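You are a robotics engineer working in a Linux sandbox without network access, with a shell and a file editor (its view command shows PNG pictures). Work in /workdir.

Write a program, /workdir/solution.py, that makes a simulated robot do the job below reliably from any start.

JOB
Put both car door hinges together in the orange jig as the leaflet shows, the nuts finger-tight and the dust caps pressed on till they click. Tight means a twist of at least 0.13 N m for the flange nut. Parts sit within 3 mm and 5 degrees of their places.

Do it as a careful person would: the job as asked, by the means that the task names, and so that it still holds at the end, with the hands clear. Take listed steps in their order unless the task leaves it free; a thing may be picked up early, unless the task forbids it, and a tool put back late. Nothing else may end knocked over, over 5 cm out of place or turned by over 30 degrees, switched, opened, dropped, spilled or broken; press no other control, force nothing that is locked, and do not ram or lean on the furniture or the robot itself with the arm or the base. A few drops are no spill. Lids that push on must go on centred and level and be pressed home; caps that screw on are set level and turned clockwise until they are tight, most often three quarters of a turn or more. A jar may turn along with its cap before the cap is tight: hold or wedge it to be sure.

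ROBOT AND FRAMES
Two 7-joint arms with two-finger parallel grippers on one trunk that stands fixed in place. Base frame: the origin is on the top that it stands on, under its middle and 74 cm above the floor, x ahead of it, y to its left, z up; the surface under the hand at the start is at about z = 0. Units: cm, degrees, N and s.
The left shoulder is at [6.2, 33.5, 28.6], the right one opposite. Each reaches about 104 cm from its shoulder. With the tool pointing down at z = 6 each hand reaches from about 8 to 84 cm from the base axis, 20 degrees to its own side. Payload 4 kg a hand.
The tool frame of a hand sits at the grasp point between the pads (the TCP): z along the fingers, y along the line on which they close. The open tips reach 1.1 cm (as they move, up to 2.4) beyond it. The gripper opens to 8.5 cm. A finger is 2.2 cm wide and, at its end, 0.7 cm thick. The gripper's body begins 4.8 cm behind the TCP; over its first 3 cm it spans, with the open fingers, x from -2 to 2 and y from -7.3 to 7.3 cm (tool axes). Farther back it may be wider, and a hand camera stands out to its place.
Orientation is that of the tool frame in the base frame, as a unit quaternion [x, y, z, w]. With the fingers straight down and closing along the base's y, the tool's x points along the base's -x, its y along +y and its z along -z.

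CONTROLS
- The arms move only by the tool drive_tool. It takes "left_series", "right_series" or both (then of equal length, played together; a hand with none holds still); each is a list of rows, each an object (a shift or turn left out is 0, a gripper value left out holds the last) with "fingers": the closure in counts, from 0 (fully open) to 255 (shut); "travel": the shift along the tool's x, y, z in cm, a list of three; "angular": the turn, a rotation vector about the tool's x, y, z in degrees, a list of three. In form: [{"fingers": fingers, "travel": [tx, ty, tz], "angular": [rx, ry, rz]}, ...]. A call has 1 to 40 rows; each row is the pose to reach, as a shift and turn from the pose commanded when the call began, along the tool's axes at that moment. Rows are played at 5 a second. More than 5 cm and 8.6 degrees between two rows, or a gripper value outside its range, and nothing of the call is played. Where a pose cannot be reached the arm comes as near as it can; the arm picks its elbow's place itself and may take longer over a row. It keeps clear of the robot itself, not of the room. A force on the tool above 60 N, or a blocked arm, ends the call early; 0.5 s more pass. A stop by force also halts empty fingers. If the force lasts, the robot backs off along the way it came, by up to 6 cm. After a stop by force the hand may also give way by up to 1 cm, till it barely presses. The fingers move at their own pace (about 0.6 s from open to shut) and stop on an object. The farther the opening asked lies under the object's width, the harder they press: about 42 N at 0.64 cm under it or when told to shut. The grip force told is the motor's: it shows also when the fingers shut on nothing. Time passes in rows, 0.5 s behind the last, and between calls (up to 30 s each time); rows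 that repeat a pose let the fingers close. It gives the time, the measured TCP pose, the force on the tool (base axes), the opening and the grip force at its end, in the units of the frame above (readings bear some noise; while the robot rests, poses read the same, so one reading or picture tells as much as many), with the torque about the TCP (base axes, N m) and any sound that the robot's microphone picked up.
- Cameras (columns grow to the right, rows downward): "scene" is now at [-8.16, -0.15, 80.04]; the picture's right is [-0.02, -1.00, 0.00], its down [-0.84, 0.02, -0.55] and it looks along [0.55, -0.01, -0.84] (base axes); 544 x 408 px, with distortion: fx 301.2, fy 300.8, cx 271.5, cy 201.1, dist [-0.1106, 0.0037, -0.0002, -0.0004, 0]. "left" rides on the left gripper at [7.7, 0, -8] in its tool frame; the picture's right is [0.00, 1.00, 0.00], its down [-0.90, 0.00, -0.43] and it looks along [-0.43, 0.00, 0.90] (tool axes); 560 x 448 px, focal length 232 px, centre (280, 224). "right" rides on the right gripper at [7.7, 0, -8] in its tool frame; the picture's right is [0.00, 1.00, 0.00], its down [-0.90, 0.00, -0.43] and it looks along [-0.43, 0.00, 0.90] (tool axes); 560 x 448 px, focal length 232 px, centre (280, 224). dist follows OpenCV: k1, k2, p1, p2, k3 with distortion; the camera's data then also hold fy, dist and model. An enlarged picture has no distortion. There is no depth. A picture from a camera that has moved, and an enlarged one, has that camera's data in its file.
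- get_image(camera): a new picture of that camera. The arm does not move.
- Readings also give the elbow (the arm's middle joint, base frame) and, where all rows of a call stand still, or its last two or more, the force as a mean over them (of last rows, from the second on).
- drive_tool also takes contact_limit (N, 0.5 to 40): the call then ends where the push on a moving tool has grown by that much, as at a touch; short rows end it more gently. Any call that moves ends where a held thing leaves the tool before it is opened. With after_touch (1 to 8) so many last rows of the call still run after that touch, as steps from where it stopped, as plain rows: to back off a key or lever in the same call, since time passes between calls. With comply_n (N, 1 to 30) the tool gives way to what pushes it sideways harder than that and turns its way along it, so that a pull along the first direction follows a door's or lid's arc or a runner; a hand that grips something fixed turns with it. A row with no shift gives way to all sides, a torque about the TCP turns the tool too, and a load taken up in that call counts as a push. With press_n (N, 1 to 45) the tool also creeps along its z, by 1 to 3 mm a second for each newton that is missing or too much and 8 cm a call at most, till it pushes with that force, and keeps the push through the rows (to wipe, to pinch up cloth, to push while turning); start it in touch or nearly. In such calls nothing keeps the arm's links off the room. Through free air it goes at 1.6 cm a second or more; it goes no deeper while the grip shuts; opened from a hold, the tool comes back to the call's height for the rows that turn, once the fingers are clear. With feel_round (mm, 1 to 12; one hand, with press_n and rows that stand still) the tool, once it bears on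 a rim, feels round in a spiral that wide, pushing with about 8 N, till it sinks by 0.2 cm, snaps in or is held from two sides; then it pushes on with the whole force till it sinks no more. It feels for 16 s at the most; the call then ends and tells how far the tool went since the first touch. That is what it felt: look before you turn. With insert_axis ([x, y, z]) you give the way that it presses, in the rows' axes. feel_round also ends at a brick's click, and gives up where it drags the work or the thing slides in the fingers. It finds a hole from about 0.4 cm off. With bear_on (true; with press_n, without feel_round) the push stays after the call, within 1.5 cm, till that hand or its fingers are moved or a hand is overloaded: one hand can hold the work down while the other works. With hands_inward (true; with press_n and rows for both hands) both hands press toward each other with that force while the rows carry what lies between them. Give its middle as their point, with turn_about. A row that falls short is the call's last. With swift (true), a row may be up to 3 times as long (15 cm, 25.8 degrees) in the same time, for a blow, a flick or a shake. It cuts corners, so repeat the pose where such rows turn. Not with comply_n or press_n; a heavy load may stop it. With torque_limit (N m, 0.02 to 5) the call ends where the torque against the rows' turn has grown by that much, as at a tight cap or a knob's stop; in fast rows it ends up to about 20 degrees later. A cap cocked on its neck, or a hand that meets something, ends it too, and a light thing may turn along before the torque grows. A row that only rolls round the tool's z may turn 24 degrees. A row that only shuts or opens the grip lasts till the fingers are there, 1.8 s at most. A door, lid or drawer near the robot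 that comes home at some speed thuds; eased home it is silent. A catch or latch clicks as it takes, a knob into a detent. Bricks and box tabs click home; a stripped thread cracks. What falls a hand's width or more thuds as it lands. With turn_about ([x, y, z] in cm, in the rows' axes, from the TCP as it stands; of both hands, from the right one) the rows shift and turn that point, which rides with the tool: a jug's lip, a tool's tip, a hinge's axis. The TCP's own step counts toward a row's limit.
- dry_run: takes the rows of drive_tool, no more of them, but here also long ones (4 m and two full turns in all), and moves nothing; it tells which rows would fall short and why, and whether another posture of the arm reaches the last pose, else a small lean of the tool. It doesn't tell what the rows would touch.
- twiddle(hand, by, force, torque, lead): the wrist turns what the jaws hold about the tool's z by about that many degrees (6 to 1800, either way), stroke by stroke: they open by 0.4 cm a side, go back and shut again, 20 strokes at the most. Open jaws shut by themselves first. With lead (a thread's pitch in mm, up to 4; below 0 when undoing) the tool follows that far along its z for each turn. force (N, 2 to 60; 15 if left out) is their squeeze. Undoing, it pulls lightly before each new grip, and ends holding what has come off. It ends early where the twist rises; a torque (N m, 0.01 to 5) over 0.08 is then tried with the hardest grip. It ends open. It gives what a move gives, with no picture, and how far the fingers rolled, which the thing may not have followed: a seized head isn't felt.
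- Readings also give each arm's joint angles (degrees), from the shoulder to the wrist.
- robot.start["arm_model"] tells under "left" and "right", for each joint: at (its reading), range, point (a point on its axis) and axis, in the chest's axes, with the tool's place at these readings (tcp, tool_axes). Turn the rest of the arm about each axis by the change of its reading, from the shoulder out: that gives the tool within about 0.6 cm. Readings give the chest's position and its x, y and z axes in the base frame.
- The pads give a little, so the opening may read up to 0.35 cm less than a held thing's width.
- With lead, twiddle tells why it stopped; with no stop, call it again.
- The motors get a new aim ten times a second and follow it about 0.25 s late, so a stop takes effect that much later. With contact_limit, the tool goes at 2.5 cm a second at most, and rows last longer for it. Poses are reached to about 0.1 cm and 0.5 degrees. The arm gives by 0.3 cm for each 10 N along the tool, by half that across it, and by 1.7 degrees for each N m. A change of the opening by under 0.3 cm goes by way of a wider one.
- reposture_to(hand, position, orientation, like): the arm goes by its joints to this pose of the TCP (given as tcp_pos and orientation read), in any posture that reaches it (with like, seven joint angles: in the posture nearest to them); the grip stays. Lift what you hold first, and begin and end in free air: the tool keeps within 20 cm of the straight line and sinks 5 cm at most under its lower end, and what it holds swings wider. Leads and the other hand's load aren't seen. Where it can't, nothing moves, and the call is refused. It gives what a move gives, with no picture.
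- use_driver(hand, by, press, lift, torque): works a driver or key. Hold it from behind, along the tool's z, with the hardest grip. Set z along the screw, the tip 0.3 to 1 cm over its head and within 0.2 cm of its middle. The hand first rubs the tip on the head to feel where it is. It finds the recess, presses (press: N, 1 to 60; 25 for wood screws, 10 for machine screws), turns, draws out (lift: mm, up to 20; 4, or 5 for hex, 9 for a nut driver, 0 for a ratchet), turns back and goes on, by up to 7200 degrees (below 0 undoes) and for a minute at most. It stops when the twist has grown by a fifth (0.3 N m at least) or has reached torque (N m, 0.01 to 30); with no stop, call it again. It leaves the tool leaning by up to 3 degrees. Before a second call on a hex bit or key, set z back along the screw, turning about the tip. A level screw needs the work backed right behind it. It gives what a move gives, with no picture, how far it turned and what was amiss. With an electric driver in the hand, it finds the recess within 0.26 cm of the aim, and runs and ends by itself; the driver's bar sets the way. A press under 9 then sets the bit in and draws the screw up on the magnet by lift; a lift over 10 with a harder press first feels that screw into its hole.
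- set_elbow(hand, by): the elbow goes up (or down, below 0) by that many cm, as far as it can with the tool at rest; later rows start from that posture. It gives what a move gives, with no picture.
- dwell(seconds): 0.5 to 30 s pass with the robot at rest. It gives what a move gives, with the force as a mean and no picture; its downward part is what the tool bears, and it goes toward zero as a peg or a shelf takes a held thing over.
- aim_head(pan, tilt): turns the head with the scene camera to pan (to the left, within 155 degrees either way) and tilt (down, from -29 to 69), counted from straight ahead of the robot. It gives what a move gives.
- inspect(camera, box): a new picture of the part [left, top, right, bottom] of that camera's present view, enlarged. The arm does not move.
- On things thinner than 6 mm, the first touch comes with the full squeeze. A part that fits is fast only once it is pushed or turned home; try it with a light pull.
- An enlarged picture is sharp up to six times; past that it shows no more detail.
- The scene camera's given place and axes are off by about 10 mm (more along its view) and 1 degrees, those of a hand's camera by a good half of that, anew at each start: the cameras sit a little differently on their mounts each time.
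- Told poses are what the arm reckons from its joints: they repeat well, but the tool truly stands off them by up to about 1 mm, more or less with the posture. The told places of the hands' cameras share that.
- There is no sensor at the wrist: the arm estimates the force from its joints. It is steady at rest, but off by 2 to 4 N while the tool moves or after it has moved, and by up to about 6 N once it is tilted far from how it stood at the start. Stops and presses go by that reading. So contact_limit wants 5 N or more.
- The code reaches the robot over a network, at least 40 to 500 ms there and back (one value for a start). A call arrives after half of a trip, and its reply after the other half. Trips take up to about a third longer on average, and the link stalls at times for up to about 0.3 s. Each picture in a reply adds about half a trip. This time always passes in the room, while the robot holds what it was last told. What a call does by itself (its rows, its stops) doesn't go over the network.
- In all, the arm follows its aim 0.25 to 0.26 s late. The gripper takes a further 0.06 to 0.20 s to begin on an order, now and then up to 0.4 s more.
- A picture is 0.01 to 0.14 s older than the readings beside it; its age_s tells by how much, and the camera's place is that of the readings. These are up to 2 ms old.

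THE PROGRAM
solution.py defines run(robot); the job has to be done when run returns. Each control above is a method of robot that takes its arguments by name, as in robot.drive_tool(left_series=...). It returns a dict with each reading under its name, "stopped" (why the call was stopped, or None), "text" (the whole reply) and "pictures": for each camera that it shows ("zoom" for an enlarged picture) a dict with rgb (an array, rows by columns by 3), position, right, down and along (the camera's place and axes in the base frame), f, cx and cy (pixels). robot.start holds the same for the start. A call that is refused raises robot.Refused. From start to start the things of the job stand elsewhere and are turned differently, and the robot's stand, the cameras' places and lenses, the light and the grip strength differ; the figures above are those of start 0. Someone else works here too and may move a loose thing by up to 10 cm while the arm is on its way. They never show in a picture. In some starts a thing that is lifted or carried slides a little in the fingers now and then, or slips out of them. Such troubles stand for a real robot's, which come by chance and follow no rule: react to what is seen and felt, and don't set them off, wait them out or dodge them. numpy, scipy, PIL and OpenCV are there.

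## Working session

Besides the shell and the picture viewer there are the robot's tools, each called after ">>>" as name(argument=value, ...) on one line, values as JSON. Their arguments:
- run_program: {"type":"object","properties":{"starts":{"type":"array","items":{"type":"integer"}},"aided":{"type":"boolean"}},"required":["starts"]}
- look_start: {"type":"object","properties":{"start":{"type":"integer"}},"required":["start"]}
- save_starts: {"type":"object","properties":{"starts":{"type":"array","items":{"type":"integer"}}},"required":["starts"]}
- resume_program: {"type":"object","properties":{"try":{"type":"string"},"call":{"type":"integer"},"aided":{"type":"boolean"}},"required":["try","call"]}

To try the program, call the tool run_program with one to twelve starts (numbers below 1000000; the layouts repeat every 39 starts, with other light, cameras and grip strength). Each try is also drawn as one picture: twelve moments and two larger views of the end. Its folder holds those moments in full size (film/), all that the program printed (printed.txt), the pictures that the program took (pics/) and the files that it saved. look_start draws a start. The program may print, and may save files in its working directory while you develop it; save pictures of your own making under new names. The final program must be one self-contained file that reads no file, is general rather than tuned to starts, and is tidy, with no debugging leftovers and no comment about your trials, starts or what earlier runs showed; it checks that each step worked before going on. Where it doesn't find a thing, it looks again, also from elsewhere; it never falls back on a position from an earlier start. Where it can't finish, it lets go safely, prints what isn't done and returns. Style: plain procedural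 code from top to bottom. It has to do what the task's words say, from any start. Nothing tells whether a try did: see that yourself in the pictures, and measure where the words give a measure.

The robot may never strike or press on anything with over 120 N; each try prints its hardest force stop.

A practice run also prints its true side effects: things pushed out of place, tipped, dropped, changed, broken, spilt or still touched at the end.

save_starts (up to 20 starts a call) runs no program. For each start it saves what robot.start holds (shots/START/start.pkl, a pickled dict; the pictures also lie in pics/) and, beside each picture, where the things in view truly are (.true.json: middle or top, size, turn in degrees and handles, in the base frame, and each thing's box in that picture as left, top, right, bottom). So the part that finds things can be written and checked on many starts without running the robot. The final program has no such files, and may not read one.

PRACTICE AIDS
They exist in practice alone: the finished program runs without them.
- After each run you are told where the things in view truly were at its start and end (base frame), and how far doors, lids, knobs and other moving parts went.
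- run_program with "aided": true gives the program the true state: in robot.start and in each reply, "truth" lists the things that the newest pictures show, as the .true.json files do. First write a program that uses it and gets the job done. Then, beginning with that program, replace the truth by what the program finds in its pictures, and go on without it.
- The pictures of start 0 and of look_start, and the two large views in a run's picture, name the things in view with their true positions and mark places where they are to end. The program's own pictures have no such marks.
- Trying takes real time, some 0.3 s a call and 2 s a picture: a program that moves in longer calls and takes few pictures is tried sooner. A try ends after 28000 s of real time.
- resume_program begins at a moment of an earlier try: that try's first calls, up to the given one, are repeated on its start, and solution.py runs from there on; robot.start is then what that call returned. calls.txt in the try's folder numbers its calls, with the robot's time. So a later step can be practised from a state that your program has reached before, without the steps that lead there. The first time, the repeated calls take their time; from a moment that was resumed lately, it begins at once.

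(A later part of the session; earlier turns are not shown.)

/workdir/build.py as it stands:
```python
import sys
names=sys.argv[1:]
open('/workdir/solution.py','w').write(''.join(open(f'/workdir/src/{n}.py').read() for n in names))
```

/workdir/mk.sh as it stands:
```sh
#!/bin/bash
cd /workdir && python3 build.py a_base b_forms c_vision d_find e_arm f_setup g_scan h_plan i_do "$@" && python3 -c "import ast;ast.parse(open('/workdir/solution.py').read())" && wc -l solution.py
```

```bash
cd /workdir; ./mk.sh; grep -n "twiddle" runs/033_start377*/log.txt | cut -c1-400 | head -20; echo; grep -n "twiddle" runs/033_start386*/log.txt | cut -c1-400 | head -20; echo; for s in 371 373 374 375 377 378 380 383 386 387 389 392; do echo "== $s"; cat runs/033_start$s*/printed.txt | cut -c1-200 | head -20; done
```

```text
2055 solution.py

637:    if job['part']['kind'] != 'nut' or 'come off' in twiddle(cell, job['hand'], -1, 0.8):
639:  File "solution.py", line 1858, in twiddle
640:    stop = command(cell, 'twiddle', hand=hand, by=1800 * way, force=15, torque=torque, lead=PITCH * way)['stopped']

== 371
112 mode ('right flange nut', -1)
765 Trying anew: DROP nut.
1050 Trying anew: the nut is not where it was.
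1530 line 1661, in pick_up
    dislodge(cell, part)
    ~~~~~~~~^^^^^^^^^^^^
  File "solution.py", line 1621, in dislodge
    take_apart(cell, doors[0]['side'])
    ~~~~~~~~~~^^^^^^^^^^^^^^^^^^^^^^^^
  File "solution.py", line 2143, in take_apart
    return _apart0(cell, side)
  File "solution.py", line 2076, in g
    r = f(*a, **k)
  File "solution.py", line 1921, in take_apart
    take_off(cell, thing['job'], thing['pose'])
    ~~~~~~~~^^^^^^^^^^^^^^^^^^^^^^^^^^^^^^^^^^^
  File "solution.py", line 1907, in take_off
    return recover(cell)
  File "solution.py", line 1726, in recover
    set_down(cell, shift(z=0.1) @ job['grasp'] if place is None else place)
== 373
103 mode ('right flange nut', -1)
632 Trying anew: DROP nut.
656 Trying anew: the nut is not where it was.
865 Trying anew: there was no way to grasp the nut.
1178 Trying anew: there was no way to grasp the nut.
1255 Trying anew: there was no way to grasp the nut.
1502 Traceback (most recent call last):
  File "solution.py", line 2132, in run
    try: _run(R())
         ~~~~^^^^^
  File "solution.py", line 2049, in run
    install(cell, *to_do(cell)[0])
    ~~~~~~~^^^^^^^^^^^^^^^^^^^^^^^
  File "solution.py", line 2162, in install
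    return _install0(cell, name, side, kind, place)
  File "solution.py", line 2076, in g
    r = f(*a, **k)
  File "solution.py", line 2030, in install
    fit(cell, side, place)
    ~~~^^^^^^^^^^^^^^^^^^^
== 374
100 mode ('left upper bush', 1)
369 Trying anew: DROP bush.
633 Trying anew: there was no way to grasp the bush.
665 Trying anew: the bush is not where it was.
892 Trying anew: there was no way to grasp the bush.
945 Trying anew: there was no way to grasp the bush.
961 Trying anew: stopped in row 1 (left hand): the held thing left the tool; the commanded pose is now the measured one.
1452 Trying anew: the nut is not where it was.
1651 Traceback (most recent call last):
  File "solution.py", line 2132, in run
    try: _run(R())
         ~~~~^^^^^
  File "solution.py", line 2049, in run
    install(cell, *to_do(cell)[0])
    ~~~~~~~^^^^^^^^^^^^^^^^^^^^^^^
  File "solution.py", line 2162, in install
    return _install0(cell, name, side, kind, place)
  File "solution.py", line 2076, in g
    r = f(*a, **k)
  File "solution.py", line 2030, in install
== 375
96 mode ('right upper bush', -1)
147 Trying anew: the fingers closed to 0.0 cm on the body.
341 Trying anew: stopped in row 7 (left hand): the held thing left the tool; the commanded pose is now the measured one.
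377 Trying anew: stopped in row 14 (left hand): the held thing left the tool; the commanded pose is now the measured one.
501 Trying anew: stopped in row 8 (left hand): the held thing left the tool; the commanded pose is now the measured one.
602 Trying anew: DROP bush.
861 Trying anew: there was no way to grasp the bush.
921 Trying anew: there was no way to grasp the bush.
933 Trying anew: there was no way to grasp the bush.
1008 Trying anew: there was no way to grasp the bush.
1131 Trying anew: there was no way to grasp the bush.
1196 Trying anew: there was no way to grasp the bush.
1542 Traceback (most recent call last):
  File "solution.py", line 2132, in run
    try: _run(R())
         ~~~~^^^^^
  File "solution.py", line 2049, in run
    install(cell, *to_do(cell)[0])
    ~~~~~~~^^^^^^^^^^^^^^^^^^^^^^^
  File "solution.py", line 2162, in install
== 377
104 mode ('right flange nut', -1)
179 Trying anew: there was no way to grasp the cap.
580 Trying anew: stopped in row 16 (left hand): the held thing left the tool; the commanded pose is now the measured one.
959 Trying anew: DROP nut.
1018 Trying anew: the nut is not where it was.
1065 Trying anew: the nut is not where it was.
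1548 in install
    return _install0(cell, name, side, kind, place)
  File "solution.py", line 2076, in g
    r = f(*a, **k)
  File "solution.py", line 2029, in install
    jobs[name] = fetch(cell, kind, seat(cell, side, place), attempt % 8 < 6)
                 ~~~~~^^^^^^^^^^^^^^^^^^^^^^^^^^^^^^^^^^^^^^^^^^^^^^^^^^^^^^
  File "solution.py", line 2008, in fetch
    job = pick_up(cell, part, goal) if blocking is None or blocking is part else pick_up(cell, blocking)
          ~~~~~~~^^^^^^^^^^^^^^^^^^
  File "solution.py", line 1661, in pick_up
    dislodge(cell, part)
    ~~~~~~~~^^^^^^^^^^^^
  File "solution.py", line 1621, in dislodge
== 378
95 mode ('left upper bush', 1)
262 Trying anew: stopped in row 13 (left hand): the held thing left the tool; the commanded pose is now the measured one.
384 Trying anew: stopped in row 10 (left hand): the held thing left the tool; the commanded pose is now the measured one.
675 Trying anew: no blue was found.
781 Trying anew: something is in the way on the table.
946 Trying anew: stopped in row 16 (right hand): the held thing left the tool; the commanded pose is now the measured one.
1038 Trying anew: DROP bush.
1266 Trying anew: there was no way to grasp the bush.
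1468 Traceback (most recent call last):
  File "solution.py", line 2132, in run
    try: _run(R())
         ~~~~^^^^^
  File "solution.py", line 2049, in run
    install(cell, *to_do(cell)[0])
    ~~~~~~~^^^^^^^^^^^^^^^^^^^^^^^
  File "solution.py", line 2162, in install
    return _install0(cell, name, side, kind, place)
  File "solution.py", line 2076, in g
    r = f(*a, **k)
  File "solution.py", line 2029, in install
== 380
120 mode ('right flange nut', 1)
738 Trying anew: DROP nut.
934 Trying anew: there was no way to grasp the nut.
1014 Trying anew: there was no way to grasp the nut.
1145 Trying anew: there was no way to grasp the nut.
1200 Trying anew: there was no way to grasp the nut.
1516 Traceback (most recent call last):
  File "solution.py", line 2132, in run
    try: _run(R())
         ~~~~^^^^^
  File "solution.py", line 2049, in run
    install(cell, *to_do(cell)[0])
    ~~~~~~~^^^^^^^^^^^^^^^^^^^^^^^
  File "solution.py", line 2162, in install
    return _install0(cell, name, side, kind, place)
  File "solution.py", line 2076, in g
    r = f(*a, **k)
  File "solution.py", line 2030, in install
    fit(cell, side, place)
    ~~~^^^^^^^^^^^^^^^^^^^
== 383
101 mode ('left flange nut', -1)
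494 Trying anew: DROP nut.
703 Trying anew: the nut is not where it was.
942 Trying anew: no nut was found.
996 Trying anew: a hinge had to be opened for the nut.
1064 Trying anew: there was no way to grasp the nut.
1309 Trying anew: there was no way to grasp the nut.
1377 Trying anew: there was no way to grasp the nut.
1575 Traceback (most recent call last):
  File "solution.py", line 2132, in run
    try: _run(R())
         ~~~~^^^^^
  File "solution.py", line 2049, in run
    install(cell, *to_do(cell)[0])
    ~~~~~~~^^^^^^^^^^^^^^^^^^^^^^^
  File "solution.py", line 2162, in install
    return _install0(cell, name, side, kind, place)
  File "solution.py", line 2076, in g
    r = f(*a, **k)
  File "solution.py", line 2030, in install
== 386
102 mode ('right flange nut', -1)
463 Trying anew: stopped in row 13 (right hand): the held thing left the tool; the commanded pose is now the measured one.
556 Trying anew: the fingers closed to 0.0 cm on the bush.
941 Trying anew: DROP nut.
1112 Trying anew: the nut is not where it was.
1521 y", line 2076, in g
    r = f(*a, **k)
  File "solution.py", line 2029, in install
    jobs[name] = fetch(cell, kind, seat(cell, side, place), attempt % 8 < 6)
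                 ~~~~~^^^^^^^^^^^^^^^^^^^^^^^^^^^^^^^^^^^^^^^^^^^^^^^^^^^^^^
  File "solution.py", line 2008, in fetch
    job = pick_up(cell, part, goal) if blocking is None or blocking is part else pick_up(cell, blocking)
          ~~~~~~~^^^^^^^^^^^^^^^^^^
  File "solution.py", line 1661, in pick_up
    dislodge(cell, part)
    ~~~~~~~~^^^^^^^^^^^^
  File "solution.py", line 1621, in dislodge
    take_apart(cell, doors[0]['side'])
    ~~~~~~~~~~^^^^^^^^^^^^^^^^^^^^^^^^
  File "solution.py", line 2143, in take_apart
== 387
109 mode ('left flange nut', -1)
531 Trying anew: DROP nut.
820 Trying anew: there was no way to grasp the nut.
836 Trying anew: the nut is not where it was.
1472 forced take apart
1556 Traceback (most recent call last):
  File "solution.py", line 2132, in run
    try: _run(R())
         ~~~~^^^^^
  File "solution.py", line 2049, in run
    install(cell, *to_do(cell)[0])
    ~~~~~~~^^^^^^^^^^^^^^^^^^^^^^^
  File "solution.py", line 2157, in install
    take_apart(cell, _D['mode'][1])
    ~~~~~~~~~~^^^^^^^^^^^^^^^^^^^^^
  File "solution.py", line 2143, in take_apart
    return _apart0(cell, side)
  File "solution.py", line 2076, in g
    r = f(*a, **k)
  File "solution.py", line 1921, in take_apart
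== 389
94 mode ('left upper bush', 1)
152 Trying anew: stopped in row 7 (left hand): the held thing left the tool; the commanded pose is now the measured one.
179 Trying anew: the fingers closed to 0.0 cm on the body.
459 Trying anew: DROP bush.
754 Trying anew: there was no way to grasp the bush.
805 Trying anew: there was no way to grasp the bush.
867 Trying anew: there was no way to grasp the bush.
931 Trying anew: there was no way to grasp the bush.
1450 Traceback (most recent call last):
  File "solution.py", line 2132, in run
    try: _run(R())
         ~~~~^^^^^
  File "solution.py", line 2049, in run
    install(cell, *to_do(cell)[0])
    ~~~~~~~^^^^^^^^^^^^^^^^^^^^^^^
  File "solution.py", line 2162, in install
    return _install0(cell, name, side, kind, place)
  File "solution.py", line 2076, in g
    r = f(*a, **k)
  File "solution.py", line 2026, in install
== 392
104 mode ('right flange nut', -1)
682 Trying anew: DROP nut.
892 Trying anew: the nut is not where it was.
1161 Trying anew: no nut was found.
1448 Trying anew: a hinge had to be opened for the nut.
1593 nstall
    return _install0(cell, name, side, kind, place)
  File "solution.py", line 2076, in g
    r = f(*a, **k)
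  File "solution.py", line 2029, in install
    jobs[name] = fetch(cell, kind, seat(cell, side, place), attempt % 8 < 6)
                 ~~~~~^^^^^^^^^^^^^^^^^^^^^^^^^^^^^^^^^^^^^^^^^^^^^^^^^^^^^^
  File "solution.py", line 2008, in fetch
    job = pick_up(cell, part, goal) if blocking is None or blocking is part else pick_up(cell, blocking)
          ~~~~~~~^^^^^^^^^^^^^^^^^^
  File "solution.py", line 1656, in pick_up
    part, job = approach(cell, part, goal)
                ~~~~~~~~^^^^^^^^^^^^^^^^^^
  File "solution.py", line 1650, in approach
    part, fresh = look_again(cell, hand, part)
```

```bash
cd /workdir; cat src/a_base.py src/e_arm.py; cat src/x_dev.py
```

```text
from functools import lru_cache

import cv2
import numpy as np
from scipy import ndimage
from scipy.optimize import least_squares
from scipy.spatial import ConvexHull
from scipy.spatial.transform import Rotation


# ---------------------------------------------------------------- poses (4 x 4 matrices; cm and degrees)

def shift(x=0.0, y=0.0, z=0.0):
    pose = np.eye(4)
    pose[:3, 3] = x, y, z
    return pose


def turn(x=0.0, y=0.0, z=0.0):
    pose = np.eye(4)
    pose[:3, :3] = cv2.Rodrigues(np.radians([float(x), float(y), float(z)]))[0]
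    return pose


def nudge(six):
    return shift(*six[:3]) @ turn(*six[3:])


def inv(pose):
    back = np.eye(4)
    back[:3, :3] = pose[:3, :3].T
    back[:3, 3] = -pose[:3, :3].T @ pose[:3, 3]
    return back


def carry(pose, points):
    return np.asarray(points, float) @ pose[:3, :3].T + pose[:3, 3]


def rotvec(pose):
    return Rotation.from_matrix(pose[:3, :3]).as_rotvec(degrees=True)


def heading(pose):
    return np.degrees(np.arctan2(pose[1, 0], pose[0, 0]))


def lean(pose):
    return np.degrees(np.arccos(np.clip(pose[2, 2], -1, 1)))


def aslant(pose):
    return 1 < lean(pose) < 179


def wrap(angle, period=360.0):
    return (angle + period / 2) % period - period / 2


def norm(vector):
    return np.linalg.norm(vector, axis=-1)


# ---------------------------------------------------------------- shapes: convex solids and lines on them

def solid(points):
    """A convex solid as its face planes and its edges (two ends and the two face normals)."""
    points = np.asarray(points, float)
    hull = ConvexHull(points)
    edges = []
    for i, others in enumerate(hull.neighbors):
        for j in others[others > i]:
            if hull.equations[i, :3] @ hull.equations[j, :3] < 0.9999:
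                a, b = np.intersect1d(hull.simplices[i], hull.simplices[j])
                edges.append([points[a], points[b], hull.equations[i, :3], hull.equations[j, :3]])
    return np.unique(hull.equations.round(4), axis=0), np.array(edges)


def line_loop(points, normal):
    """A closed line on a surface that faces along normal: a marking or the rim of a hole."""
    points = np.asarray(points, float)
    return None, np.array([[a, b, normal, normal] for a, b in zip(points, np.roll(points, -1, axis=0))], float)


def circle(radius, x=0.0, y=0.0, sides=24):
    angles = np.arange(sides) * 2 * np.pi / sides
    return [(x + radius * np.cos(a), y + radius * np.sin(a)) for a in angles]


def ring(radius, z, x=0.0, y=0.0, up=1):
    return line_loop([(u, v, z) for u, v in circle(radius, x, y)], (0, 0, up))


def prism(outline, z0, z1):
    return solid([(x, y, z) for x, y in outline for z in (z0, z1)])


def box(x0, x1, y0, y1, z0, z1):
    return prism([(x0, y0), (x1, y0), (x1, y1), (x0, y1)], z0, z1)


def lathe(*profile, x=0.0, y=0.0):
    return solid([(u, v, z) for radius, z in profile for u, v in circle(radius, x, y)])


def shape(pieces, step=0.15):
    """Joins pieces into a shape with points sampled along all of its edges."""
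    rows = []
    for planes, edges in pieces:
        for a, b, n1, n2 in edges:
            count = max(1, int(round(norm(b - a) / step)))
            crisp = planes is None or n1 @ n2 < 0.8
            rows += [[*(a + (b - a) * (k + 0.5) / count), *((b - a) / norm(b - a)), *n1, *n2, crisp] for k in range(count)]
    rows = np.array(rows)
    corners = [np.unique(edges[:, :2].reshape(-1, 3), axis=0) for planes, edges in pieces if planes is not None]
    return dict(points=rows[:, :3], along=rows[:, 3:6], n1=rows[:, 6:9], n2=rows[:, 9:12], crisp=rows[:, 12] > 0, step=step,
                solids=[planes for planes, _ in pieces if planes is not None], corners=corners, hull=np.concatenate(corners),
                balls=np.array([[*points.mean(0), norm(points - points.mean(0)).max()] for points in corners]))


def hidden(form, points, eye, swell=-0.02):
    """Tells which of the points the shape hides from the eye, all in the shape's frame."""
    blocked = np.zeros(len(points), bool)
    sights, centres = points - eye, form['balls'][:, :3] - eye
    along = np.clip(sights @ centres.T / norm(sights)[:, None], 0, norm(sights)[:, None])
    passed = norm(centres) ** 2 - 2 * along * (sights @ centres.T) / norm(sights)[:, None] + along ** 2
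    for k in np.flatnonzero((passed < (form['balls'][:, 3] + 2 * abs(swell)) ** 2).any(0)):
        planes = form['solids'][k]
        depth = swell - planes[:, :3] @ points.T - planes[:, 3:]
        rate = -planes[:, :3] @ sights.T
        at = depth / np.where(np.abs(rate) < 1e-9, 1e-9, rate)
        enter = np.where(rate <= -1e-9, at, 0).max(0)
        leave = np.where(rate > -1e-9, at, 1).min(0)
        blocked |= np.maximum(enter, 0) < np.minimum(leave, 1)
    return blocked


# ---------------------------------------------------------------- what the arms can reach, and how clear they stay

HANDS = dict(left=1, right=-1)
UPPER_ARM, FOREARM, WRIST = 42.1, 31.45, 30.95
DOWN = turn(x=180)
CAMERA = np.array([7.7, 0, -8])
BERTH = dict(leaflet=1.2, post=0.6, base=0.5, wall=7.0)


def shoulder(hand):
    return np.array([6.0, 33.0 * HANDS[hand], 28.6])


def posture(hand, poses):
    """The seven joint angles that reach each tool pose with the elbow up, all counted the same way round."""
    out = poses[:, :3, 3] - WRIST * poses[:, :3, 2] - shoulder(hand)
    azimuth = np.arctan2(out[:, 1], out[:, 0])
    bend = np.arccos(np.clip((norm(out) ** 2 - UPPER_ARM ** 2 - FOREARM ** 2) / (2 * UPPER_ARM * FOREARM), -1, 1))
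    pitch = np.arctan2(norm(out[:, :2]), out[:, 2]) - np.arctan2(FOREARM * np.sin(bend), UPPER_ARM + FOREARM * np.cos(bend))
    rest = Rotation.from_euler('ZY', np.c_[azimuth, pitch + bend]).inv().as_matrix() @ (poses[:, :3, :3] * [-1, -1, 1])
    return np.degrees(np.c_[azimuth, pitch, 0 * bend, bend, np.arctan2(rest[:, 1, 2], rest[:, 0, 2]),
                            np.arccos(np.clip(rest[:, 2, 2], -1, 1)), np.arctan2(rest[:, 2, 1], -rest[:, 2, 0])])


def spare(hand, poses):
    """How many degrees each joint has left at each pose, up to limits somewhat short of its ends."""
    angles = posture(hand, poses)
    return np.minimum(angles - [-125, -45, -1, 18, -120, 12, -162], [125, 110, 1, 141, 120, 111, 162] - angles)


def strain(hand, poses):
    """How near the joints come to their limits, and the hand to the other arm, at each pose: 0 when at ease, infinite when out of reach."""
    hand_line = poses[:, None, :2, 3] - np.linspace(0, WRIST, 3)[:, None] * poses[:, None, :2, 2]
    left = np.c_[spare(hand, poses), norm(hand_line - shoulder(hand)[:2] * [1, -1]).min(1) - 18]
    return np.where(left.min(1) < 0, np.inf, (np.maximum(0, 1 - left / [50, 20, 0.1, 12, 60, 15, 60, 6]) ** 2).sum(1))


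def columns(things):
    """Each solid of the things, as its bounds and its planes.

    The space beneath it counts in, but not under a tumbled leaf; a thing marked as bare lacks that space and some of its berth."""
    found = []
    for thing in things:
        if thing.get('built') is not thing['pose']:
            berth, thing['built'], thing['columns'] = max(0, BERTH.get(thing['kind'], 0) - 0.45 * ('bare' in thing)), thing['pose'], []
            for corners in FORMS[thing['kind']]['corners']:
                corners = carry(thing['pose'], corners)
                if 'bare' not in thing and not (thing['kind'] in LEAVES and aslant(thing['pose'])):
                    corners = np.r_[corners, corners * [1, 1, 0] - [0, 0, 50]]
                planes = np.unique(ConvexHull(corners).equations.round(4), axis=0) - [0, 0, 0, berth]
                thing['columns'].append((corners.min(0) - berth, corners.max(0) + berth, planes))
        found += thing['columns']
    return found


@lru_cache(None)
def hand_balls(gap):
    """The gripper and the wrist as balls (x, y, z, radius) in the tool frame."""
    housing, body, *fingers = gripper(gap)
    tips = shape(fingers[0:2] + fingers[3:5], 0.35)['points']
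    rest = shape([housing, body, fingers[2], fingers[5]], 1.2)['points']
    return np.r_[np.c_[tips, np.zeros(len(tips))], np.c_[rest, np.full(len(rest), 0.2)], [(0, 0, z, 4.8) for z in range(-17, -34, -4)]]


def load(job):
    """The hand with the part of a job in it, or with none, as balls."""
    if job is None:
        return hand_balls(8.5)
    points = carry(job['hold'], FORMS[job['part']['kind']]['points'][::5])
    return np.r_[hand_balls(job['gap']), np.c_[points, np.zeros(len(points))]]


def gaps(points, radii, things, most):
    """How far each row of balls stays from the things and the table (at most this much)."""
    count, radii, points = len(points), np.tile(radii, len(points)), points.reshape(-1, 3)
    least = np.minimum(points[:, 2] - radii, most)
    lows, highs = points.T - radii - most, points.T + radii + most
    span = lows.min(1), highs.max(1)
    for low, high, planes in columns(things):
        if (low < span[1]).all() and (high > span[0]).all():
            close = np.flatnonzero((lows[2] < high[2]) & (lows[0] < high[0]) & (highs[0] > low[0]) & (lows[1] < high[1]) & (highs[1] > low[1]))
            least[close] = np.minimum(least[close], (points[close] @ planes[:, :3].T + planes[:, 3]).max(1) - radii[close])
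    return least.reshape(count, -1).min(1)


def clearance(poses, balls, things, most):
    """For each tool pose, how far the balls that ride with it stay from the things and the table."""
    return gaps(balls[:, :3] @ poses[:, :3, :3].transpose(0, 2, 1) + poses[:, None, :3, 3], balls[:, 3], things, most)


def room(hand, poses, balls, things, most=1.0):
    """The clearance, with the forearm taken into account."""
    azimuth, pitch = np.radians(posture(hand, poses)[:, :2]).T
    elbow = shoulder(hand) + UPPER_ARM * np.c_[np.sin(pitch) * np.cos(azimuth), np.sin(pitch) * np.sin(azimuth), np.cos(pitch)]
    forearm = np.linspace(poses[:, :3, 3] - WRIST * poses[:, :3, 2], elbow, 7, axis=1)
    return np.minimum(clearance(poses, balls, things, most), gaps(forearm, np.full(7, 6.0), things, most))


def polar(hand, pose):
    """A tool pose as the arm sees it: the wrist's azimuth and distance, the TCP's height, the tool's tilt (two) and roll."""
    out = pose[:3, 3] - WRIST * pose[:3, 2] - shoulder(hand)
    azimuth = np.degrees(np.arctan2(out[1], out[0]))
    seen = turn(z=-azimuth) @ pose
    tilt = np.array([seen[1, 2], -seen[0, 2]]) * (180 - lean(seen)) / (norm(seen[:2, 2]) + 1e-9)
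    return np.array([azimuth, norm(out[:2]), pose[2, 3], *tilt, heading(DOWN @ turn(*-tilt) @ seen)])


def from_polar(hand, six):
    pose = shift(*shoulder(hand)) @ turn(z=six[0]) @ shift(six[1]) @ turn(*six[3:5]) @ DOWN @ turn(z=six[5]) @ shift(z=WRIST)
    pose[2, 3] = six[2]
    return pose


def effort(hand, start, goal):
    """About how many seconds the way between two tool poses takes."""
    change = polar(hand, goal) - polar(hand, start)
    return max(norm(goal[:3, 3] - start[:3, 3]) / 20, norm([change[0] - change[5], *change[3:5]]) / 40)


def route(hand, start, goal, balls, things):
    """The lowest clear way within reach from one tool pose up, across and down to another, or None.

    Where need be, the arm draws in or reaches out while it goes up and down."""
    ends = np.array([polar(hand, start), polar(hand, goal)])
    count = 2 * int(5.5 * effort(hand, start, goal)) + 3
    least = min(-3, spare(hand, np.array([start, goal]))[:, [3, 5]].min() - 1)
    tall, low = ([thing for thing in things if (thing['kind'] in BERTH) == high] for high in (True, False))
    margin = 0.8 * room(hand, np.array([start, goal]), balls, tall, 1.5).min()
    floor = 0.02 if margin > 0 else 1.25 * margin - 0.1
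    for out in (0, -8, 6, -18):
        for height in (0, 9, 11, 13, 16, 20, 25, 31, 37):
            vias = [six + (0, out, height - six[2], 0, 0, 0) if six[2] < height else six for six in ends]
            across = np.array([from_polar(hand, six) for six in np.linspace(*vias, count)])
            legs = np.array([from_polar(hand, six) for six in np.linspace(ends, vias, 8).reshape(-1, 6)])
            if spare(hand, across)[:, [3, 5]].min() > least and room(hand, across, balls, low, 1.3).min() > 1.2 \
                    and room(hand, across, balls, tall, 1.3).min() > max(margin, 0) and (out == 0 or room(hand, legs, balls, things).min() > floor):
                return [*across[::2], goal]
    return None


# ---------------------------------------------------------------- moving

def command(cell, control, **arguments):
    """Calls a control of the robot, keeps its readings and listens for a click."""
    cell['told'] = getattr(cell['robot'], control)(**arguments)
    cell['clicked'] |= 'heard: snap' in cell['told']['text']
    return cell['told']


def reading(cell, hand, name):
    return cell['told'][f'{hand}_{name}']


def tool(cell, hand):
    pose = shift(*reading(cell, hand, 'tcp_pos'))
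    pose[:3, :3] = Rotation.from_quat(reading(cell, hand, 'orientation')).as_matrix()
    return pose


def counts(gap):
    return int(round(np.interp(gap, [0, 0.76, 1.12, 1.8, 3.2, 4.52, 5.84, 7.24, 8.5], [255, 230, 220, 200, 160, 120, 80, 40, 0])))


def row(base, pose):
    change = inv(base) @ pose
    return dict(travel=change[:3, 3].round(4).tolist(), angular=rotvec(change).round(3).tolist())


def steps_along(start, poses, step, swing):
    """Poses from start through the given ones, no more than step cm and swing degrees apart."""
    steps = []
    for pose in poses:
        move, spin = pose[:3, 3] - start[:3, 3], rotvec(inv(start) @ pose)
        count = int(np.ceil(max(norm(move) / step, norm(spin) / swing) - 0.02))
        steps += [shift(*move * k / count) @ start @ turn(*spin * k / count) for k in range(1, count + 1)]
        start = pose
    return steps


def glide(cell, hand, poses, step=4.7, swing=8.2, gap=None, rest=2, **options):
    """Moves the tool through the poses and tells why it stopped early, or None.

    Rows count from the place last commanded, round which the readings scatter; that place is kept as the hand's aim."""
    base = tool(cell, hand)
    if norm(cell['aim'][hand] - base[:3, 3]) < 0.17:
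        base[:3, 3] = 0.6 * cell['aim'][hand] + 0.4 * base[:3, 3]
    steps = steps_along(base, poses, step, swing) + [poses[-1]] * rest
    fingers = {} if gap is None else dict(fingers=counts(gap))
    while steps:
        rows = [row(base, pose) | fingers for pose in steps[:40]]
        rows = rows[:next((k for k, one in enumerate(rows) if norm(one['angular']) > 170), 40)]
        if command(cell, 'drive_tool', **{hand + '_series': rows}, **options)['stopped']:
            cell['aim'][hand] = tool(cell, hand)[:3, 3]
            return cell['told']['stopped']
        base, steps = steps[len(rows) - 1], steps[len(rows):]
        cell['aim'][hand] = base[:3, 3]
    return None


def move(cell, hand, poses, **options):
    """Like glide, but the tool has to get there."""
    stop = glide(cell, hand, poses, **options)
    miss = inv(poses[-1]) @ tool(cell, hand)
    if stop or norm(miss[:3, 3]) > 1.0 or norm(rotvec(miss)) > 3:
        raise RuntimeError(stop or f'the {hand} arm fell short')


def grip(cell, hand, gap):
    command(cell, 'drive_tool', **{hand + '_series': [dict(fingers=counts(gap))]})
    return reading(cell, hand, 'finger_gap')


def in_reach(cell, hand, poses):
    """Asks the robot whether the arm, from its present posture, follows these poses."""
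    rows, last = [], np.zeros(3)
    for k in np.unique(np.linspace(0, len(poses) - 1, 38).round().astype(int)):
        rows.append(row(tool(cell, hand), poses[k]))
        spin = np.array(rows[-1]['angular'])
        last = min(spin, spin * (1 - 360 / (norm(spin) + 1e-9)), key=lambda way: norm(way - last))
        rows[-1]['angular'] = last.tolist()
    try:
        return 'fall short' not in cell['robot'].dry_run(**{hand + '_series': rows})['text']
    except cell['robot'].Refused:
        return False


def parked(hand):
    return from_polar(hand, [-7 * HANDS[hand], 30, 62, 0, -45, 0])


def is_parked(cell, hand):
    return norm(tool(cell, hand)[:3, 3] - parked(hand)[:3, 3]) < 8


def unwind(cell, hand):
    """Rolls the tool back where the last joint stands near its end and there is room."""
    twist = HANDS[hand] * reading(cell, hand, 'joint angles')[6]
    rolls = np.array([tool(cell, hand) @ turn(z=-np.sign(twist) * angle) for angle in range(0, 151, 15)])
    if abs(twist) > 145 and 'jig' in cell and room(hand, rolls, load(cell['held']), cell['things']).min() > 0.5:
        glide(cell, hand, rolls, rest=0)


def park(cell, hand):
    """Puts an arm high up on its own side, with the elbow up and the joints mid-range."""
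    unwind(cell, hand)
    like = posture(hand, parked(hand)[None])[0] * np.where(np.arange(7) % 2, 1, HANDS[hand]) * [-1, 1, 1, 1, 1, 1, 1]
    way = route(hand, tool(cell, hand), parked(hand), load(cell['held']), cell['things']) if 'jig' in cell else None
    if way and in_reach(cell, hand, way):
        glide(cell, hand, way, rest=0)
    elif tool(cell, hand)[2, 3] < 42:
        glide(cell, hand, [shift(z=42 - tool(cell, hand)[2, 3]) @ tool(cell, hand)], rest=0)
    if tool(cell, hand)[2, 3] > 33 and (np.abs(reading(cell, hand, 'joint angles') - like).max() > 30 or not is_parked(cell, hand)):
        try:
            command(cell, 'reposture_to', hand=hand, position=parked(hand)[:3, 3].tolist(), like=like.tolist(),
                    orientation=Rotation.from_matrix(parked(hand)[:3, :3]).as_quat().tolist())
        except cell['robot'].Refused:
            glide(cell, hand, [parked(hand)], rest=0)


def take_turn(cell, hand):
    """One arm works at a time; the other is parked."""
    other = cell['working']
    if other not in (hand, None):
        park(cell, other)
        if not is_parked(cell, other):
            raise RuntimeError(f'the {other} arm does not get out of the way')
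    cell['working'] = hand


def travel(cell, hand, goal, **options):
    """Takes a hand by a clear way to a tool pose; where there is none from its present posture, by way of its parking place."""
    take_turn(cell, hand)
    for last in (False, True):
        way = route(hand, tool(cell, hand), goal, load(cell['held']), cell['things'])
        if way and in_reach(cell, hand, way):
            return move(cell, hand, way, rest=3, **options)
        if last:
            raise RuntimeError(f'the {hand} arm has no clear way')
        park(cell, hand)


def rise(cell, hand, height, **options):
    return glide(cell, hand, [shift(z=height) @ tool(cell, hand)], **options)


def above(pose, height):
    """A tool pose drawn back by so much, as nearly upward as it can be without moving along the closing line."""
    up = (0, 0, 1) - pose[2, 1] * pose[:3, 1]
    return shift(*height * up / norm(up)) @ pose


def lower(cell, hand, pose, limit=8):
    """Goes down to a tool pose, slowly at the end, unless it touches something; tells how far above the pose it ends."""
    close = [above(pose, 1.2)] if tool(cell, hand)[2, 3] > pose[2, 3] + 1.5 else []
    steps = steps_along(tool(cell, hand), close, 0.5, 3)
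    glide(cell, hand, steps + steps_along((steps or [tool(cell, hand)])[-1], [pose], 0.2, 3), contact_limit=limit)
    return tool(cell, hand)[2, 3] - pose[2, 3]


# ---------------------------------------------------------------- looking

def link(start, end, radius):
    """A stout rod between two points."""
    side = np.linalg.svd([np.subtract(end, start)])[2][1:]
    return solid([point + np.array(offset) @ side for point in (start, end) for offset in circle(radius, sides=8)])


def robot_covers(cell):
    """The robot's own parts as they stand, for telling what they hide in a picture."""
    covers = [(FORMS[thing['kind']], thing['pose'], 0.8) for thing in cell['things'] if thing['kind'] in ('post', 'base')]
    for hand in HANDS:
        pose, elbow = tool(cell, hand), np.array(reading(cell, hand, 'elbow'), float)
        wrist, palm = carry(pose, [(0, 0, -WRIST), (0, 0, -15)])
        covers += [(shape(gripper(reading(cell, hand, 'finger_gap'))[1:], 9), pose, 0.12),
                   (shape([link(shoulder(hand), elbow, 6.5), link(elbow, wrist, 6), link(wrist, palm, 5)], 99), np.eye(4), 0)]
    return covers


def snap(cell, hand, point, span):
    """A view from the hand's camera, enlarged to about span cm round the point."""
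    camera = tool(cell, hand) @ cell['mount'][hand] @ cell['trim'][hand]
    local = carry(inv(camera), point)
    half = np.array([1, 0.8]) * np.clip(116 * span / local[2], 50, 280)
    middle = np.clip([280, 224] + 232 * local[:2] / local[2], half, [560, 448] - half)
    corners = np.r_[np.ceil(middle - half), np.floor(middle + half)].astype(int).tolist()
    view = view_of(cell['robot'].inspect(camera=hand, box=corners)['pictures']['zoom'])
    return view | dict(hand=hand, told=view['pose'], pose=view['pose'] @ cell['trim'][hand], covers=robot_covers(cell))


def leanings(tilts, first=0):
    """The tool pointing down, and tilted by these angles to eight sides, in twelve rolls from the first."""
    leans = [np.eye(4)] + [turn(*carry(turn(z=way), (tilt, 0, 0))) for tilt in tilts for way in range(0, 360, 45)]
    return np.array([tilt @ turn(z=first + roll) @ DOWN for tilt in leans for roll in range(0, 360, 30)])


def aim_at(cell, point, distance, hands, like=None, shun=()):
    """Brings the camera of one of the hands to that distance over the point; tells which hand, or None.

    like is a tool pose that the hand should be near; shun are camera places that have been tried already."""
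    sight = carry(turn(y=-12), (0, 0, 1))
    poses = leanings((15, 30, 45), 0 if like is None else heading(like))
    eyes = point - distance * poses[:, :3, :3] @ sight
    poses[:, :3, 3] = eyes - poses[:, :3, :3] @ CAMERA
    slant = np.degrees(np.arccos((eyes[:, 2] - point[2]) / distance))
    options = []
    for hand in hands:
        costs = 3 * strain(hand, poses) + (slant / 16) ** 2 + 8 * (1 + poses[:, 2, 2]) + 2 * (hand != cell['working'])
        for eye in shun:
            costs += 12 * np.maximum(0, 1 - norm(eyes - eye) / (0.55 * distance))
        options += [(costs[k] + 0.5 * effort(hand, tool(cell, hand) if like is None else like, poses[k]), hand, k)
                    for k in np.flatnonzero(np.isfinite(costs))]
    tall = [thing for thing in cell['things'] if thing['kind'] in BERTH]
    tries = 0
    for _, hand, k in sorted(options):
        if any(hidden(FORMS[thing['kind']], carry(inv(thing['pose']), [point]), carry(inv(thing['pose']), eyes[k]), 1.0)[0] for thing in tall) \
                or room(hand, poses[k:k + 1], hand_balls(8.5), cell['things'], 2)[0] < 1.5:
            continue
        take_turn(cell, hand)
        way = route(hand, tool(cell, hand), poses[k], hand_balls(8.5), cell['things'])
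        if way and in_reach(cell, hand, way):
            move(cell, hand, way, gap=8.5, rest=3)
            return hand
        tries += 1
        if tries == 3:
            park(cell, hand)
        if tries == 8:
            break
    return None


# ======== development wrapper
import pickle, time, os, builtins, traceback
cv2.setNumThreads(1)
_LOG = None; _T0 = time.time(); _V = []; _S = {}
def log(*a):
    global _LOG
    _LOG = _LOG or open('log.txt', 'w')
    builtins.print(f"{time.time()-_T0:4.0f} {_S.get('clock',0):5.1f}", *a, file=_LOG, flush=True)
def print(*a):
    log('>>', *a)
    if not str(a[0]).startswith('      '): builtins.print(f"{_S.get('clock',0):.0f}", *a)
def _r(x, n=2): return np.round(np.asarray(x, float), n).tolist()
def _pose(P): return f"{_r(P[:3,3])} h{heading(P):.0f} l{lean(P):.0f}"
def _state(cell): return {k: v for k, v in cell.items() if k != 'robot'} | dict(told={k: x for k, x in cell['told'].items() if k not in ('pictures',)})
def _wrap(name, after=None, before=None):
    f = globals()[name]
    def g(*a, **k):
        if before: before(*a, **k)
        r = f(*a, **k)
        if after: after(r, *a, **k)
        return r
    globals()[name] = g
def _snapped(view, cell, hand, point, span):
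    n = len(_V); _V.append(1)
    strip = lambda t: {k: x for k, x in t.items() if k in ('kind', 'pose', 'side')}
    held = cell['held'] and (cell['held'] | dict(part=strip(cell['held']['part'])))
    pickle.dump(dict(view={k: view[k] for k in ('rgb', 'pose', 'told', 'f', 'centre', 'hand')}, told={k: x for k, x in cell['told'].items() if k not in ('pictures', 'truth', 'text')},
                     things=[strip(t) for t in cell['things']], held=held, tone=cell['tone'], table=cell['table'], truth=_S.get('truth'), hands=cell.get('hands'),
                     caller=traceback.extract_stack()[-3].name), open(f'v{n:03d}.pkl', 'wb'))
    log(f'VIEW {n} call {_S["n"]}', traceback.extract_stack()[-3].name, hand, span)
_wrap('snap', _snapped)
_wrap('scan', lambda r, cell, view: log('  scan:', ' '.join(f"{t['kind']}{t.get('share',0):.2f}" for t in loose(cell)), 'odd', _r(cell['unexplained'], 0)))
def _job(r, cell, part, *a):
    if r: log('  plan', part['kind'], _pose(part['pose']), r['hand'], f"cost {r['cost']:.1f} w{r['width']} g{r['gap']} tilt {180-lean(r['grasp']):.0f}/{180-lean(r['place']):.0f}", 'direct' in r)
_wrap('plan_fit', _job); _wrap('plan_hop', _job)
def _held0(cell, view): _S['hold'] = cell['held']['hold']; _S['trim'] = cell['trim'][view['hand']]
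def _held1(r, cell, view):
    a, b = _S['hold'], cell['held']['hold']; k = cell['held']['part']['kind']; log('  held', 'NOFIT' if a is b else '', _r(middle(k, b) - middle(k, a)), _r(rotvec(b @ inv(a)), 1), 'trim', _r((inv(_S['trim']) @ cell['trim'][view['hand']])[0, 3]))
_wrap('sight_held', _held1, _held0)
def _pin(r, cell, view, side, *a):
    if fitted(cell, side): q = inv(cell['jig']['pose'] @ shift(side * PIN[0], PIN[1])) @ fitted(cell, side)[0]['pose']; log('  pin', _r(q[:2, 3]), round(heading(q), 1))
_wrap('sight_pin', _pin)
_wrap('lower', lambda r, cell, hand, pose, *a: log('  lower ->', round(r, 2), _r((tool(cell, hand) - pose)[:2, 3])))
_wrap('sight_fitted', lambda p, cell, view, kind, goal: log('  fitted', kind, None if p is None else f"{_r((inv(goal) @ p)[:3, 3])} lean {lean(inv(goal) @ p):.1f} s {support(view, FORMS[kind], p, screens(cell['things'], goal[:3, 3]))[0]:.2f}"))
def _inst(cell, name, side, kind, place):
    log('INSTALL', kind, side, 'call', _S['n']); pickle.dump(_state(cell), open(f"cell{_S['n']:04d}.pkl", 'wb'))
_wrap('install', None, _inst)
def _studied(r, cell, views, kind, spot):
    tr = [(t['centre'], t['tilt']) for t in _S.get('truth') or [] if dict(body='body', blue='blue', yellow='yellow', bush='bush', nut='nut', cap='cap')[kind] in t['name'] and norm(np.subtract(t['centre'], spot)[:2]) < 9]
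    log('  studied', kind, _r(spot, 1), 'none' if 'pose' not in r else f"{_r(middle(kind, r['pose']))} l{lean(r['pose']):.0f} s {r['share']:.2f} e {r['evidence']:.2f}", 'truth', tr)
_wrap('tumbled', _studied)
_wrap('plan_shove', lambda r, cell, part: log('  plan shove', part['kind'], _pose(part['pose']), r[0], r[0] and f"tilt {180-lean(r[1][1]):.0f} tip {_r(carry(r[1][1], (0, 0, fingertip(0))), 1)} way {_r((r[1][2]-r[1][1])[:3, 3], 1)}"))
_wrap('take_apart', None, lambda cell, side: log('TAKE APART', side, 'call', _S['n']))
_run = run
def run(robot):
    _S['n'] = 0
    class R:
        start = robot.start; Refused = robot.Refused
        def __getattr__(s, n):
            def f(**k):
                _S['n'] += 1
                r = getattr(robot, n)(**k)
                if 'truth' in r and n in ('inspect', 'get_image'): _S['truth'] = r['truth']
                if n == 'dry_run':
                    if 'fall short' in r['text']: log('   dry', r['text'][:300])
                elif 'left_tcp_pos' in r and n != 'aim_head':
                    _S['clock'] = r['clock']
                    h = k.get('hand') or ('left' if 'left_series' in k else 'right')
                    opt = {a: b for a, b in k.items() if not a.endswith('series') and a not in ('hand', 'position', 'orientation', 'like')}
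                    extra = [l for l in r['text'].split('\n') if 'joints allow' not in l and not l.startswith(('left_', 'right_', 'chest', 'head pan', 'clock', 'truth', 'stopped')) and l.strip()]
                    log(f"{n[:5]} {h[0]} {len(k.get(h+'_series',[]))}", opt or '', r[h + '_tcp_pos'], 'F', _r(r[h + '_force'], 0), 'g', r[h + '_finger_gap'], 'J', [round(x) for x in r[h + '_joint angles']],
                        'STOP ' + r['stopped'].split('; the commanded')[0] if r['stopped'] else '', ' | '.join(extra)[:400])
                return r
            return f
    try: _run(R())
    except Exception:
        print(traceback.format_exc()[-1500:])
    builtins.print('end', _S.get('clock'), f'real {time.time()-_T0:.0f}')
```

```bash
cd /workdir; for s in 371 373 377 380 383 386 387 392; do echo "== $s"; grep -n "twidd \|TAKE APART" runs/033_start$s*/log.txt | sed 's/J \[[^]]*\]//' | cut -c1-330 | tail -7; done
```

```text
== 371
325:1072 655.1 twidd r 0 {'by': 1800, 'force': 15, 'torque': 0.2, 'lead': 1.5} [28.81, -4.97, 8.69] F [0.0, 1.0, -0.0] g 2.59   fingers rolled: 900.0 | strokes: 6
326:1142 694.2 twidd r 0 {'by': 1800, 'force': 15, 'torque': 0.2, 'lead': 1.5} [28.77, -4.97, 9.0] F [0.0, -1.0, 0.0] g 0.0  STOP the grip shut on nothing fingers rolled: 218.0 | strokes: 3
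337:1206 734.0 twidd r 0 {'by': 1800, 'force': 15, 'torque': 0.2, 'lead': 1.5} [28.81, -4.98, 8.3] F [-0.0, -1.0, 0.0] g 2.59  STOP the twist at the wrist rose to the torque asked for fingers rolled: 179.0 | strokes: 4
525:2566 1251.8 TAKE APART -1 call 463
532:2821 1369.1 twidd r 0 {'by': -1800, 'force': 15, 'torque': 0.8, 'lead': -1.5} [28.82, -5.03, 8.77] F [-1.0, -0.0, 0.0] g 2.92   fingers rolled: -1030.0 | strokes: 6
533:2990 1436.2 twidd r 0 {'by': -1800, 'force': 15, 'torque': 0.8, 'lead': -1.5} [28.82, -5.02, 9.12] F [-1.0, 1.0, 0.0] g 2.59   fingers rolled: -710.0 | strokes: 5
534:3116 1485.0 twidd r 0 {'by': -1800, 'force': 15, 'torque': 0.8, 'lead': -1.5} [28.78, -5.09, 9.83] F [-2.0, 1.0, 1.0] g 1.67  STOP it has come off its thread and is still held fingers rolled: -540.0 | strokes: 4
== 373
294:1003 568.9 twidd r 0 {'by': 1800, 'force': 15, 'torque': 0.2, 'lead': 1.5} [28.76, 0.03, 8.26] F [1.0, 0.0, -0.0] g 2.6  STOP the twist at the wrist rose to the torque asked for fingers rolled: 193.0 | strokes: 4
460:1791 888.1 TAKE APART -1 call 400
466:2098 1001.0 twidd r 0 {'by': -1800, 'force': 15, 'torque': 0.8, 'lead': -1.5} [28.8, -0.07, 8.86] F [0.0, 0.0, 0.0] g 2.88   fingers rolled: -980.0 | strokes: 6
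467:2204 1034.0 twidd r 0 {'by': -1800, 'force': 15, 'torque': 0.8, 'lead': -1.5} [28.9, 0.02, 9.33] F [1.0, -1.0, 1.0] g 0.0  STOP the grip shut on nothing fingers rolled: -360.0 | strokes: 3
478:2408 1128.7 twidd r 0 {'by': -1800, 'force': 15, 'torque': 0.8, 'lead': -1.5} [28.85, -0.1, 9.47] F [1.0, 0.0, -0.0] g 1.68  STOP it has come off its thread and is still held fingers rolled: -980.0 | strokes: 6
608:3131 1430.2 twidd r 0 {'by': 1800, 'force': 15, 'torque': 0.2, 'lead': 1.5} [28.79, -0.01, 8.94] F [1.0, -1.0, 0.0] g 2.6   fingers rolled: 850.0 | strokes: 6
609:3314 1501.5 twidd r 0 {'by': 1800, 'force': 15, 'torque': 0.2, 'lead': 1.5} [28.76, -0.03, 8.62] F [2.0, -0.0, -1.0] g 2.6   fingers rolled: 900.0 | strokes: 6
== 377
408:1526 812.8 twidd l 0 {'by': 1800, 'force': 15, 'torque': 0.2, 'lead': 1.5} [23.85, -4.93, 8.74] F [1.0, 0.0, 0.0] g 2.6   fingers rolled: 990.0 | strokes: 6
409:1678 882.2 twidd l 0 {'by': 1800, 'force': 15, 'torque': 0.2, 'lead': 1.5} [23.81, -4.87, 8.57] F [0.0, 0.0, 1.0] g 2.6   fingers rolled: 890.0 | strokes: 6
410:1790 919.6 twidd l 0 {'by': 1800, 'force': 15, 'torque': 0.2, 'lead': 1.5} [23.8, -4.93, 8.41] F [0.0, -0.0, 1.0] g 2.6  STOP the twist at the wrist rose to the torque asked for fingers rolled: 271.0 | strokes: 4
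570:2674 1303.8 TAKE APART -1 call 514
578:2954 1428.5 twidd l 0 {'by': -1800, 'force': 15, 'torque': 0.8, 'lead': -1.5} [23.75, -4.95, 8.81] F [1.0, 1.0, 1.0] g 2.88   fingers rolled: -870.0 | strokes: 6
579:3126 1500.5 twidd l 0 {'by': -1800, 'force': 15, 'torque': 0.8, 'lead': -1.5} [23.71, -5.0, 9.23] F [-0.0, 1.0, 1.0] g 2.92   fingers rolled: -720.0 | strokes: 5
580:3233 1548.3 twidd l 0 {'by': -1800, 'force': 15, 'torque': 0.8, 'lead': -1.5} [23.83, -4.92, 9.56] F [1.0, -0.0, 1.0] g 0.0  STOP the grip shut on nothing fingers rolled: -321.0 | strokes: 3
== 380
336:1067 630.2 twidd r 0 {'by': 1800, 'force': 15, 'torque': 0.2, 'lead': 1.5} [28.87, 5.01, 8.49] F [0.0, -2.0, 1.0] g 2.6   fingers rolled: 900.0 | strokes: 6
337:1157 677.0 twidd r 0 {'by': 1800, 'force': 15, 'torque': 0.2, 'lead': 1.5} [28.81, 5.01, 8.33] F [1.0, -2.0, 1.0] g 2.6  STOP the twist at the wrist rose to the torque asked for fingers rolled: 373.0 | strokes: 5
456:1651 881.0 TAKE APART 1 call 394
540:2237 1082.3 TAKE APART 1 call 466
636:2854 1376.1 twidd l 0 {'by': 1800, 'force': 15, 'torque': 0.2, 'lead': 1.5} [28.97, -4.92, 8.88] F [-1.0, 2.0, -1.0] g 2.6   fingers rolled: 940.0 | strokes: 6
637:3031 1446.0 twidd l 0 {'by': 1800, 'force': 15, 'torque': 0.2, 'lead': 1.5} [28.88, -4.91, 8.54] F [0.0, 1.0, -1.0] g 2.6   fingers rolled: 890.0 | strokes: 6
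638:3133 1484.2 twidd l 0 {'by': 1800, 'force': 15, 'torque': 0.2, 'lead': 1.5} [28.88, -4.98, 8.35] F [-1.0, 0.0, -1.0] g 2.6  STOP the twist at the wrist rose to the torque asked for fingers rolled: 322.0 | strokes: 4
== 383
492:1952 942.2 TAKE APART -1 call 446
686:3195 1504.5 twidd r 0 {'by': 1800, 'force': 15, 'torque': 0.2, 'lead': 1.5} [28.78, -4.95, 8.74] F [-1.0, -0.0, 2.0] g 2.6   fingers rolled: 970.0 | strokes: 6
687:3376 1574.8 twidd r 0 {'by': 1800, 'force': 15, 'torque': 0.2, 'lead': 1.5} [28.72, -4.97, 8.31] F [-1.0, 0.0, 3.0] g 2.63   fingers rolled: 900.0 | strokes: 6
== 386
387:1304 756.5 twidd l 0 {'by': 1800, 'force': 15, 'torque': 0.2, 'lead': 1.5} [28.78, 10.07, 8.99] F [2.0, -2.0, -2.0] g 2.6   fingers rolled: 950.0 | strokes: 6
388:1568 826.6 twidd l 0 {'by': 1800, 'force': 15, 'torque': 0.2, 'lead': 1.5} [28.79, 10.04, 8.62] F [2.0, -1.0, -1.0] g 2.6   fingers rolled: 900.0 | strokes: 6
389:1660 864.4 twidd l 0 {'by': 1800, 'force': 15, 'torque': 0.2, 'lead': 1.5} [28.84, 10.04, 8.48] F [0.0, 1.0, 1.0] g 2.6  STOP the twist at the wrist rose to the torque asked for fingers rolled: 322.0 | strokes: 4
608:2922 1416.1 TAKE APART -1 call 548
614:3201 1520.8 twidd l 0 {'by': -1800, 'force': 15, 'torque': 0.8, 'lead': -1.5} [28.78, 9.96, 8.77] F [1.0, 1.0, -1.0] g 2.91   fingers rolled: -950.0 | strokes: 6
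== 387
538:2554 1235.3 twidd r 0 {'by': 1800, 'force': 15, 'torque': 0.2, 'lead': 1.5} [23.91, 10.0, 8.54] F [0.0, 0.0, 2.0] g 2.6  STOP the twist at the wrist rose to the torque asked for fingers rolled: 410.0 | strokes: 5
566:2687 1321.6 twidd r 0 {'by': 1800, 'force': 15, 'torque': 0.2, 'lead': 1.5} [23.8, -0.04, 8.86] F [-0.0, -0.0, 2.0] g 2.6   fingers rolled: 840.0 | strokes: 6
567:2882 1391.7 twidd r 0 {'by': 1800, 'force': 15, 'torque': 0.2, 'lead': 1.5} [23.84, 0.0, 8.66] F [-0.0, -1.0, 2.0] g 2.6   fingers rolled: 900.0 | strokes: 6
568:3016 1444.0 twidd r 0 {'by': 1800, 'force': 15, 'torque': 0.2, 'lead': 1.5} [23.85, -0.05, 8.99] F [-1.0, -0.0, 2.0] g 0.0  STOP the grip shut on nothing fingers rolled: 424.0 | strokes: 4
579:3063 1467.2 twidd r 0 {'by': 1800, 'force': 15, 'torque': 0.2, 'lead': 1.5} [23.77, 0.06, 8.39] F [-1.0, 0.0, 2.0] g 2.93  STOP the twist at the wrist rose to the torque asked for fingers rolled: 12.0 | strokes: 2
587:3074 1471.5 TAKE APART -1 call 515
593:3286 1555.5 twidd r 0 {'by': -1800, 'force': 15, 'torque': 0.8, 'lead': -1.5} [23.82, 9.95, 8.77] F [-0.0, -1.0, 0.0] g 2.88   fingers rolled: -980.0 | strokes: 6
== 392
272: 828 487.2 twidd l 0 {'by': 1800, 'force': 15, 'torque': 0.2, 'lead': 1.5} [28.78, 5.1, 8.74] F [-1.0, 1.0, -1.0] g 2.59   fingers rolled: 840.0 | strokes: 6
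273: 959 557.0 twidd l 0 {'by': 1800, 'force': 15, 'torque': 0.2, 'lead': 1.5} [28.81, 5.1, 8.52] F [-1.0, 1.0, -1.0] g 2.59   fingers rolled: 900.0 | strokes: 6
274:1061 606.3 twidd l 0 {'by': 1800, 'force': 15, 'torque': 0.2, 'lead': 1.5} [28.82, 5.0, 8.45] F [0.0, -0.0, -0.0] g 2.59  STOP the twist at the wrist rose to the torque asked for fingers rolled: 425.0 | strokes: 5
492:2327 1160.6 TAKE APART -1 call 448
499:2510 1274.9 twidd l 0 {'by': -1800, 'force': 15, 'torque': 0.8, 'lead': -1.5} [28.71, 4.99, 8.75] F [-1.0, 1.0, -0.0] g 2.92   fingers rolled: -1030.0 | strokes: 6
500:2611 1342.1 twidd l 0 {'by': -1800, 'force': 15, 'torque': 0.8, 'lead': -1.5} [28.73, 5.01, 9.05] F [0.0, 1.0, -1.0] g 2.59   fingers rolled: -730.0 | strokes: 5
501:2763 1391.2 twidd l 0 {'by': -1800, 'force': 15, 'torque': 0.8, 'lead': -1.5} [28.71, 5.03, 9.83] F [1.0, -0.0, -1.0] g 1.69  STOP it has come off its thread and is still held fingers rolled: -540.0 | strokes: 4
```

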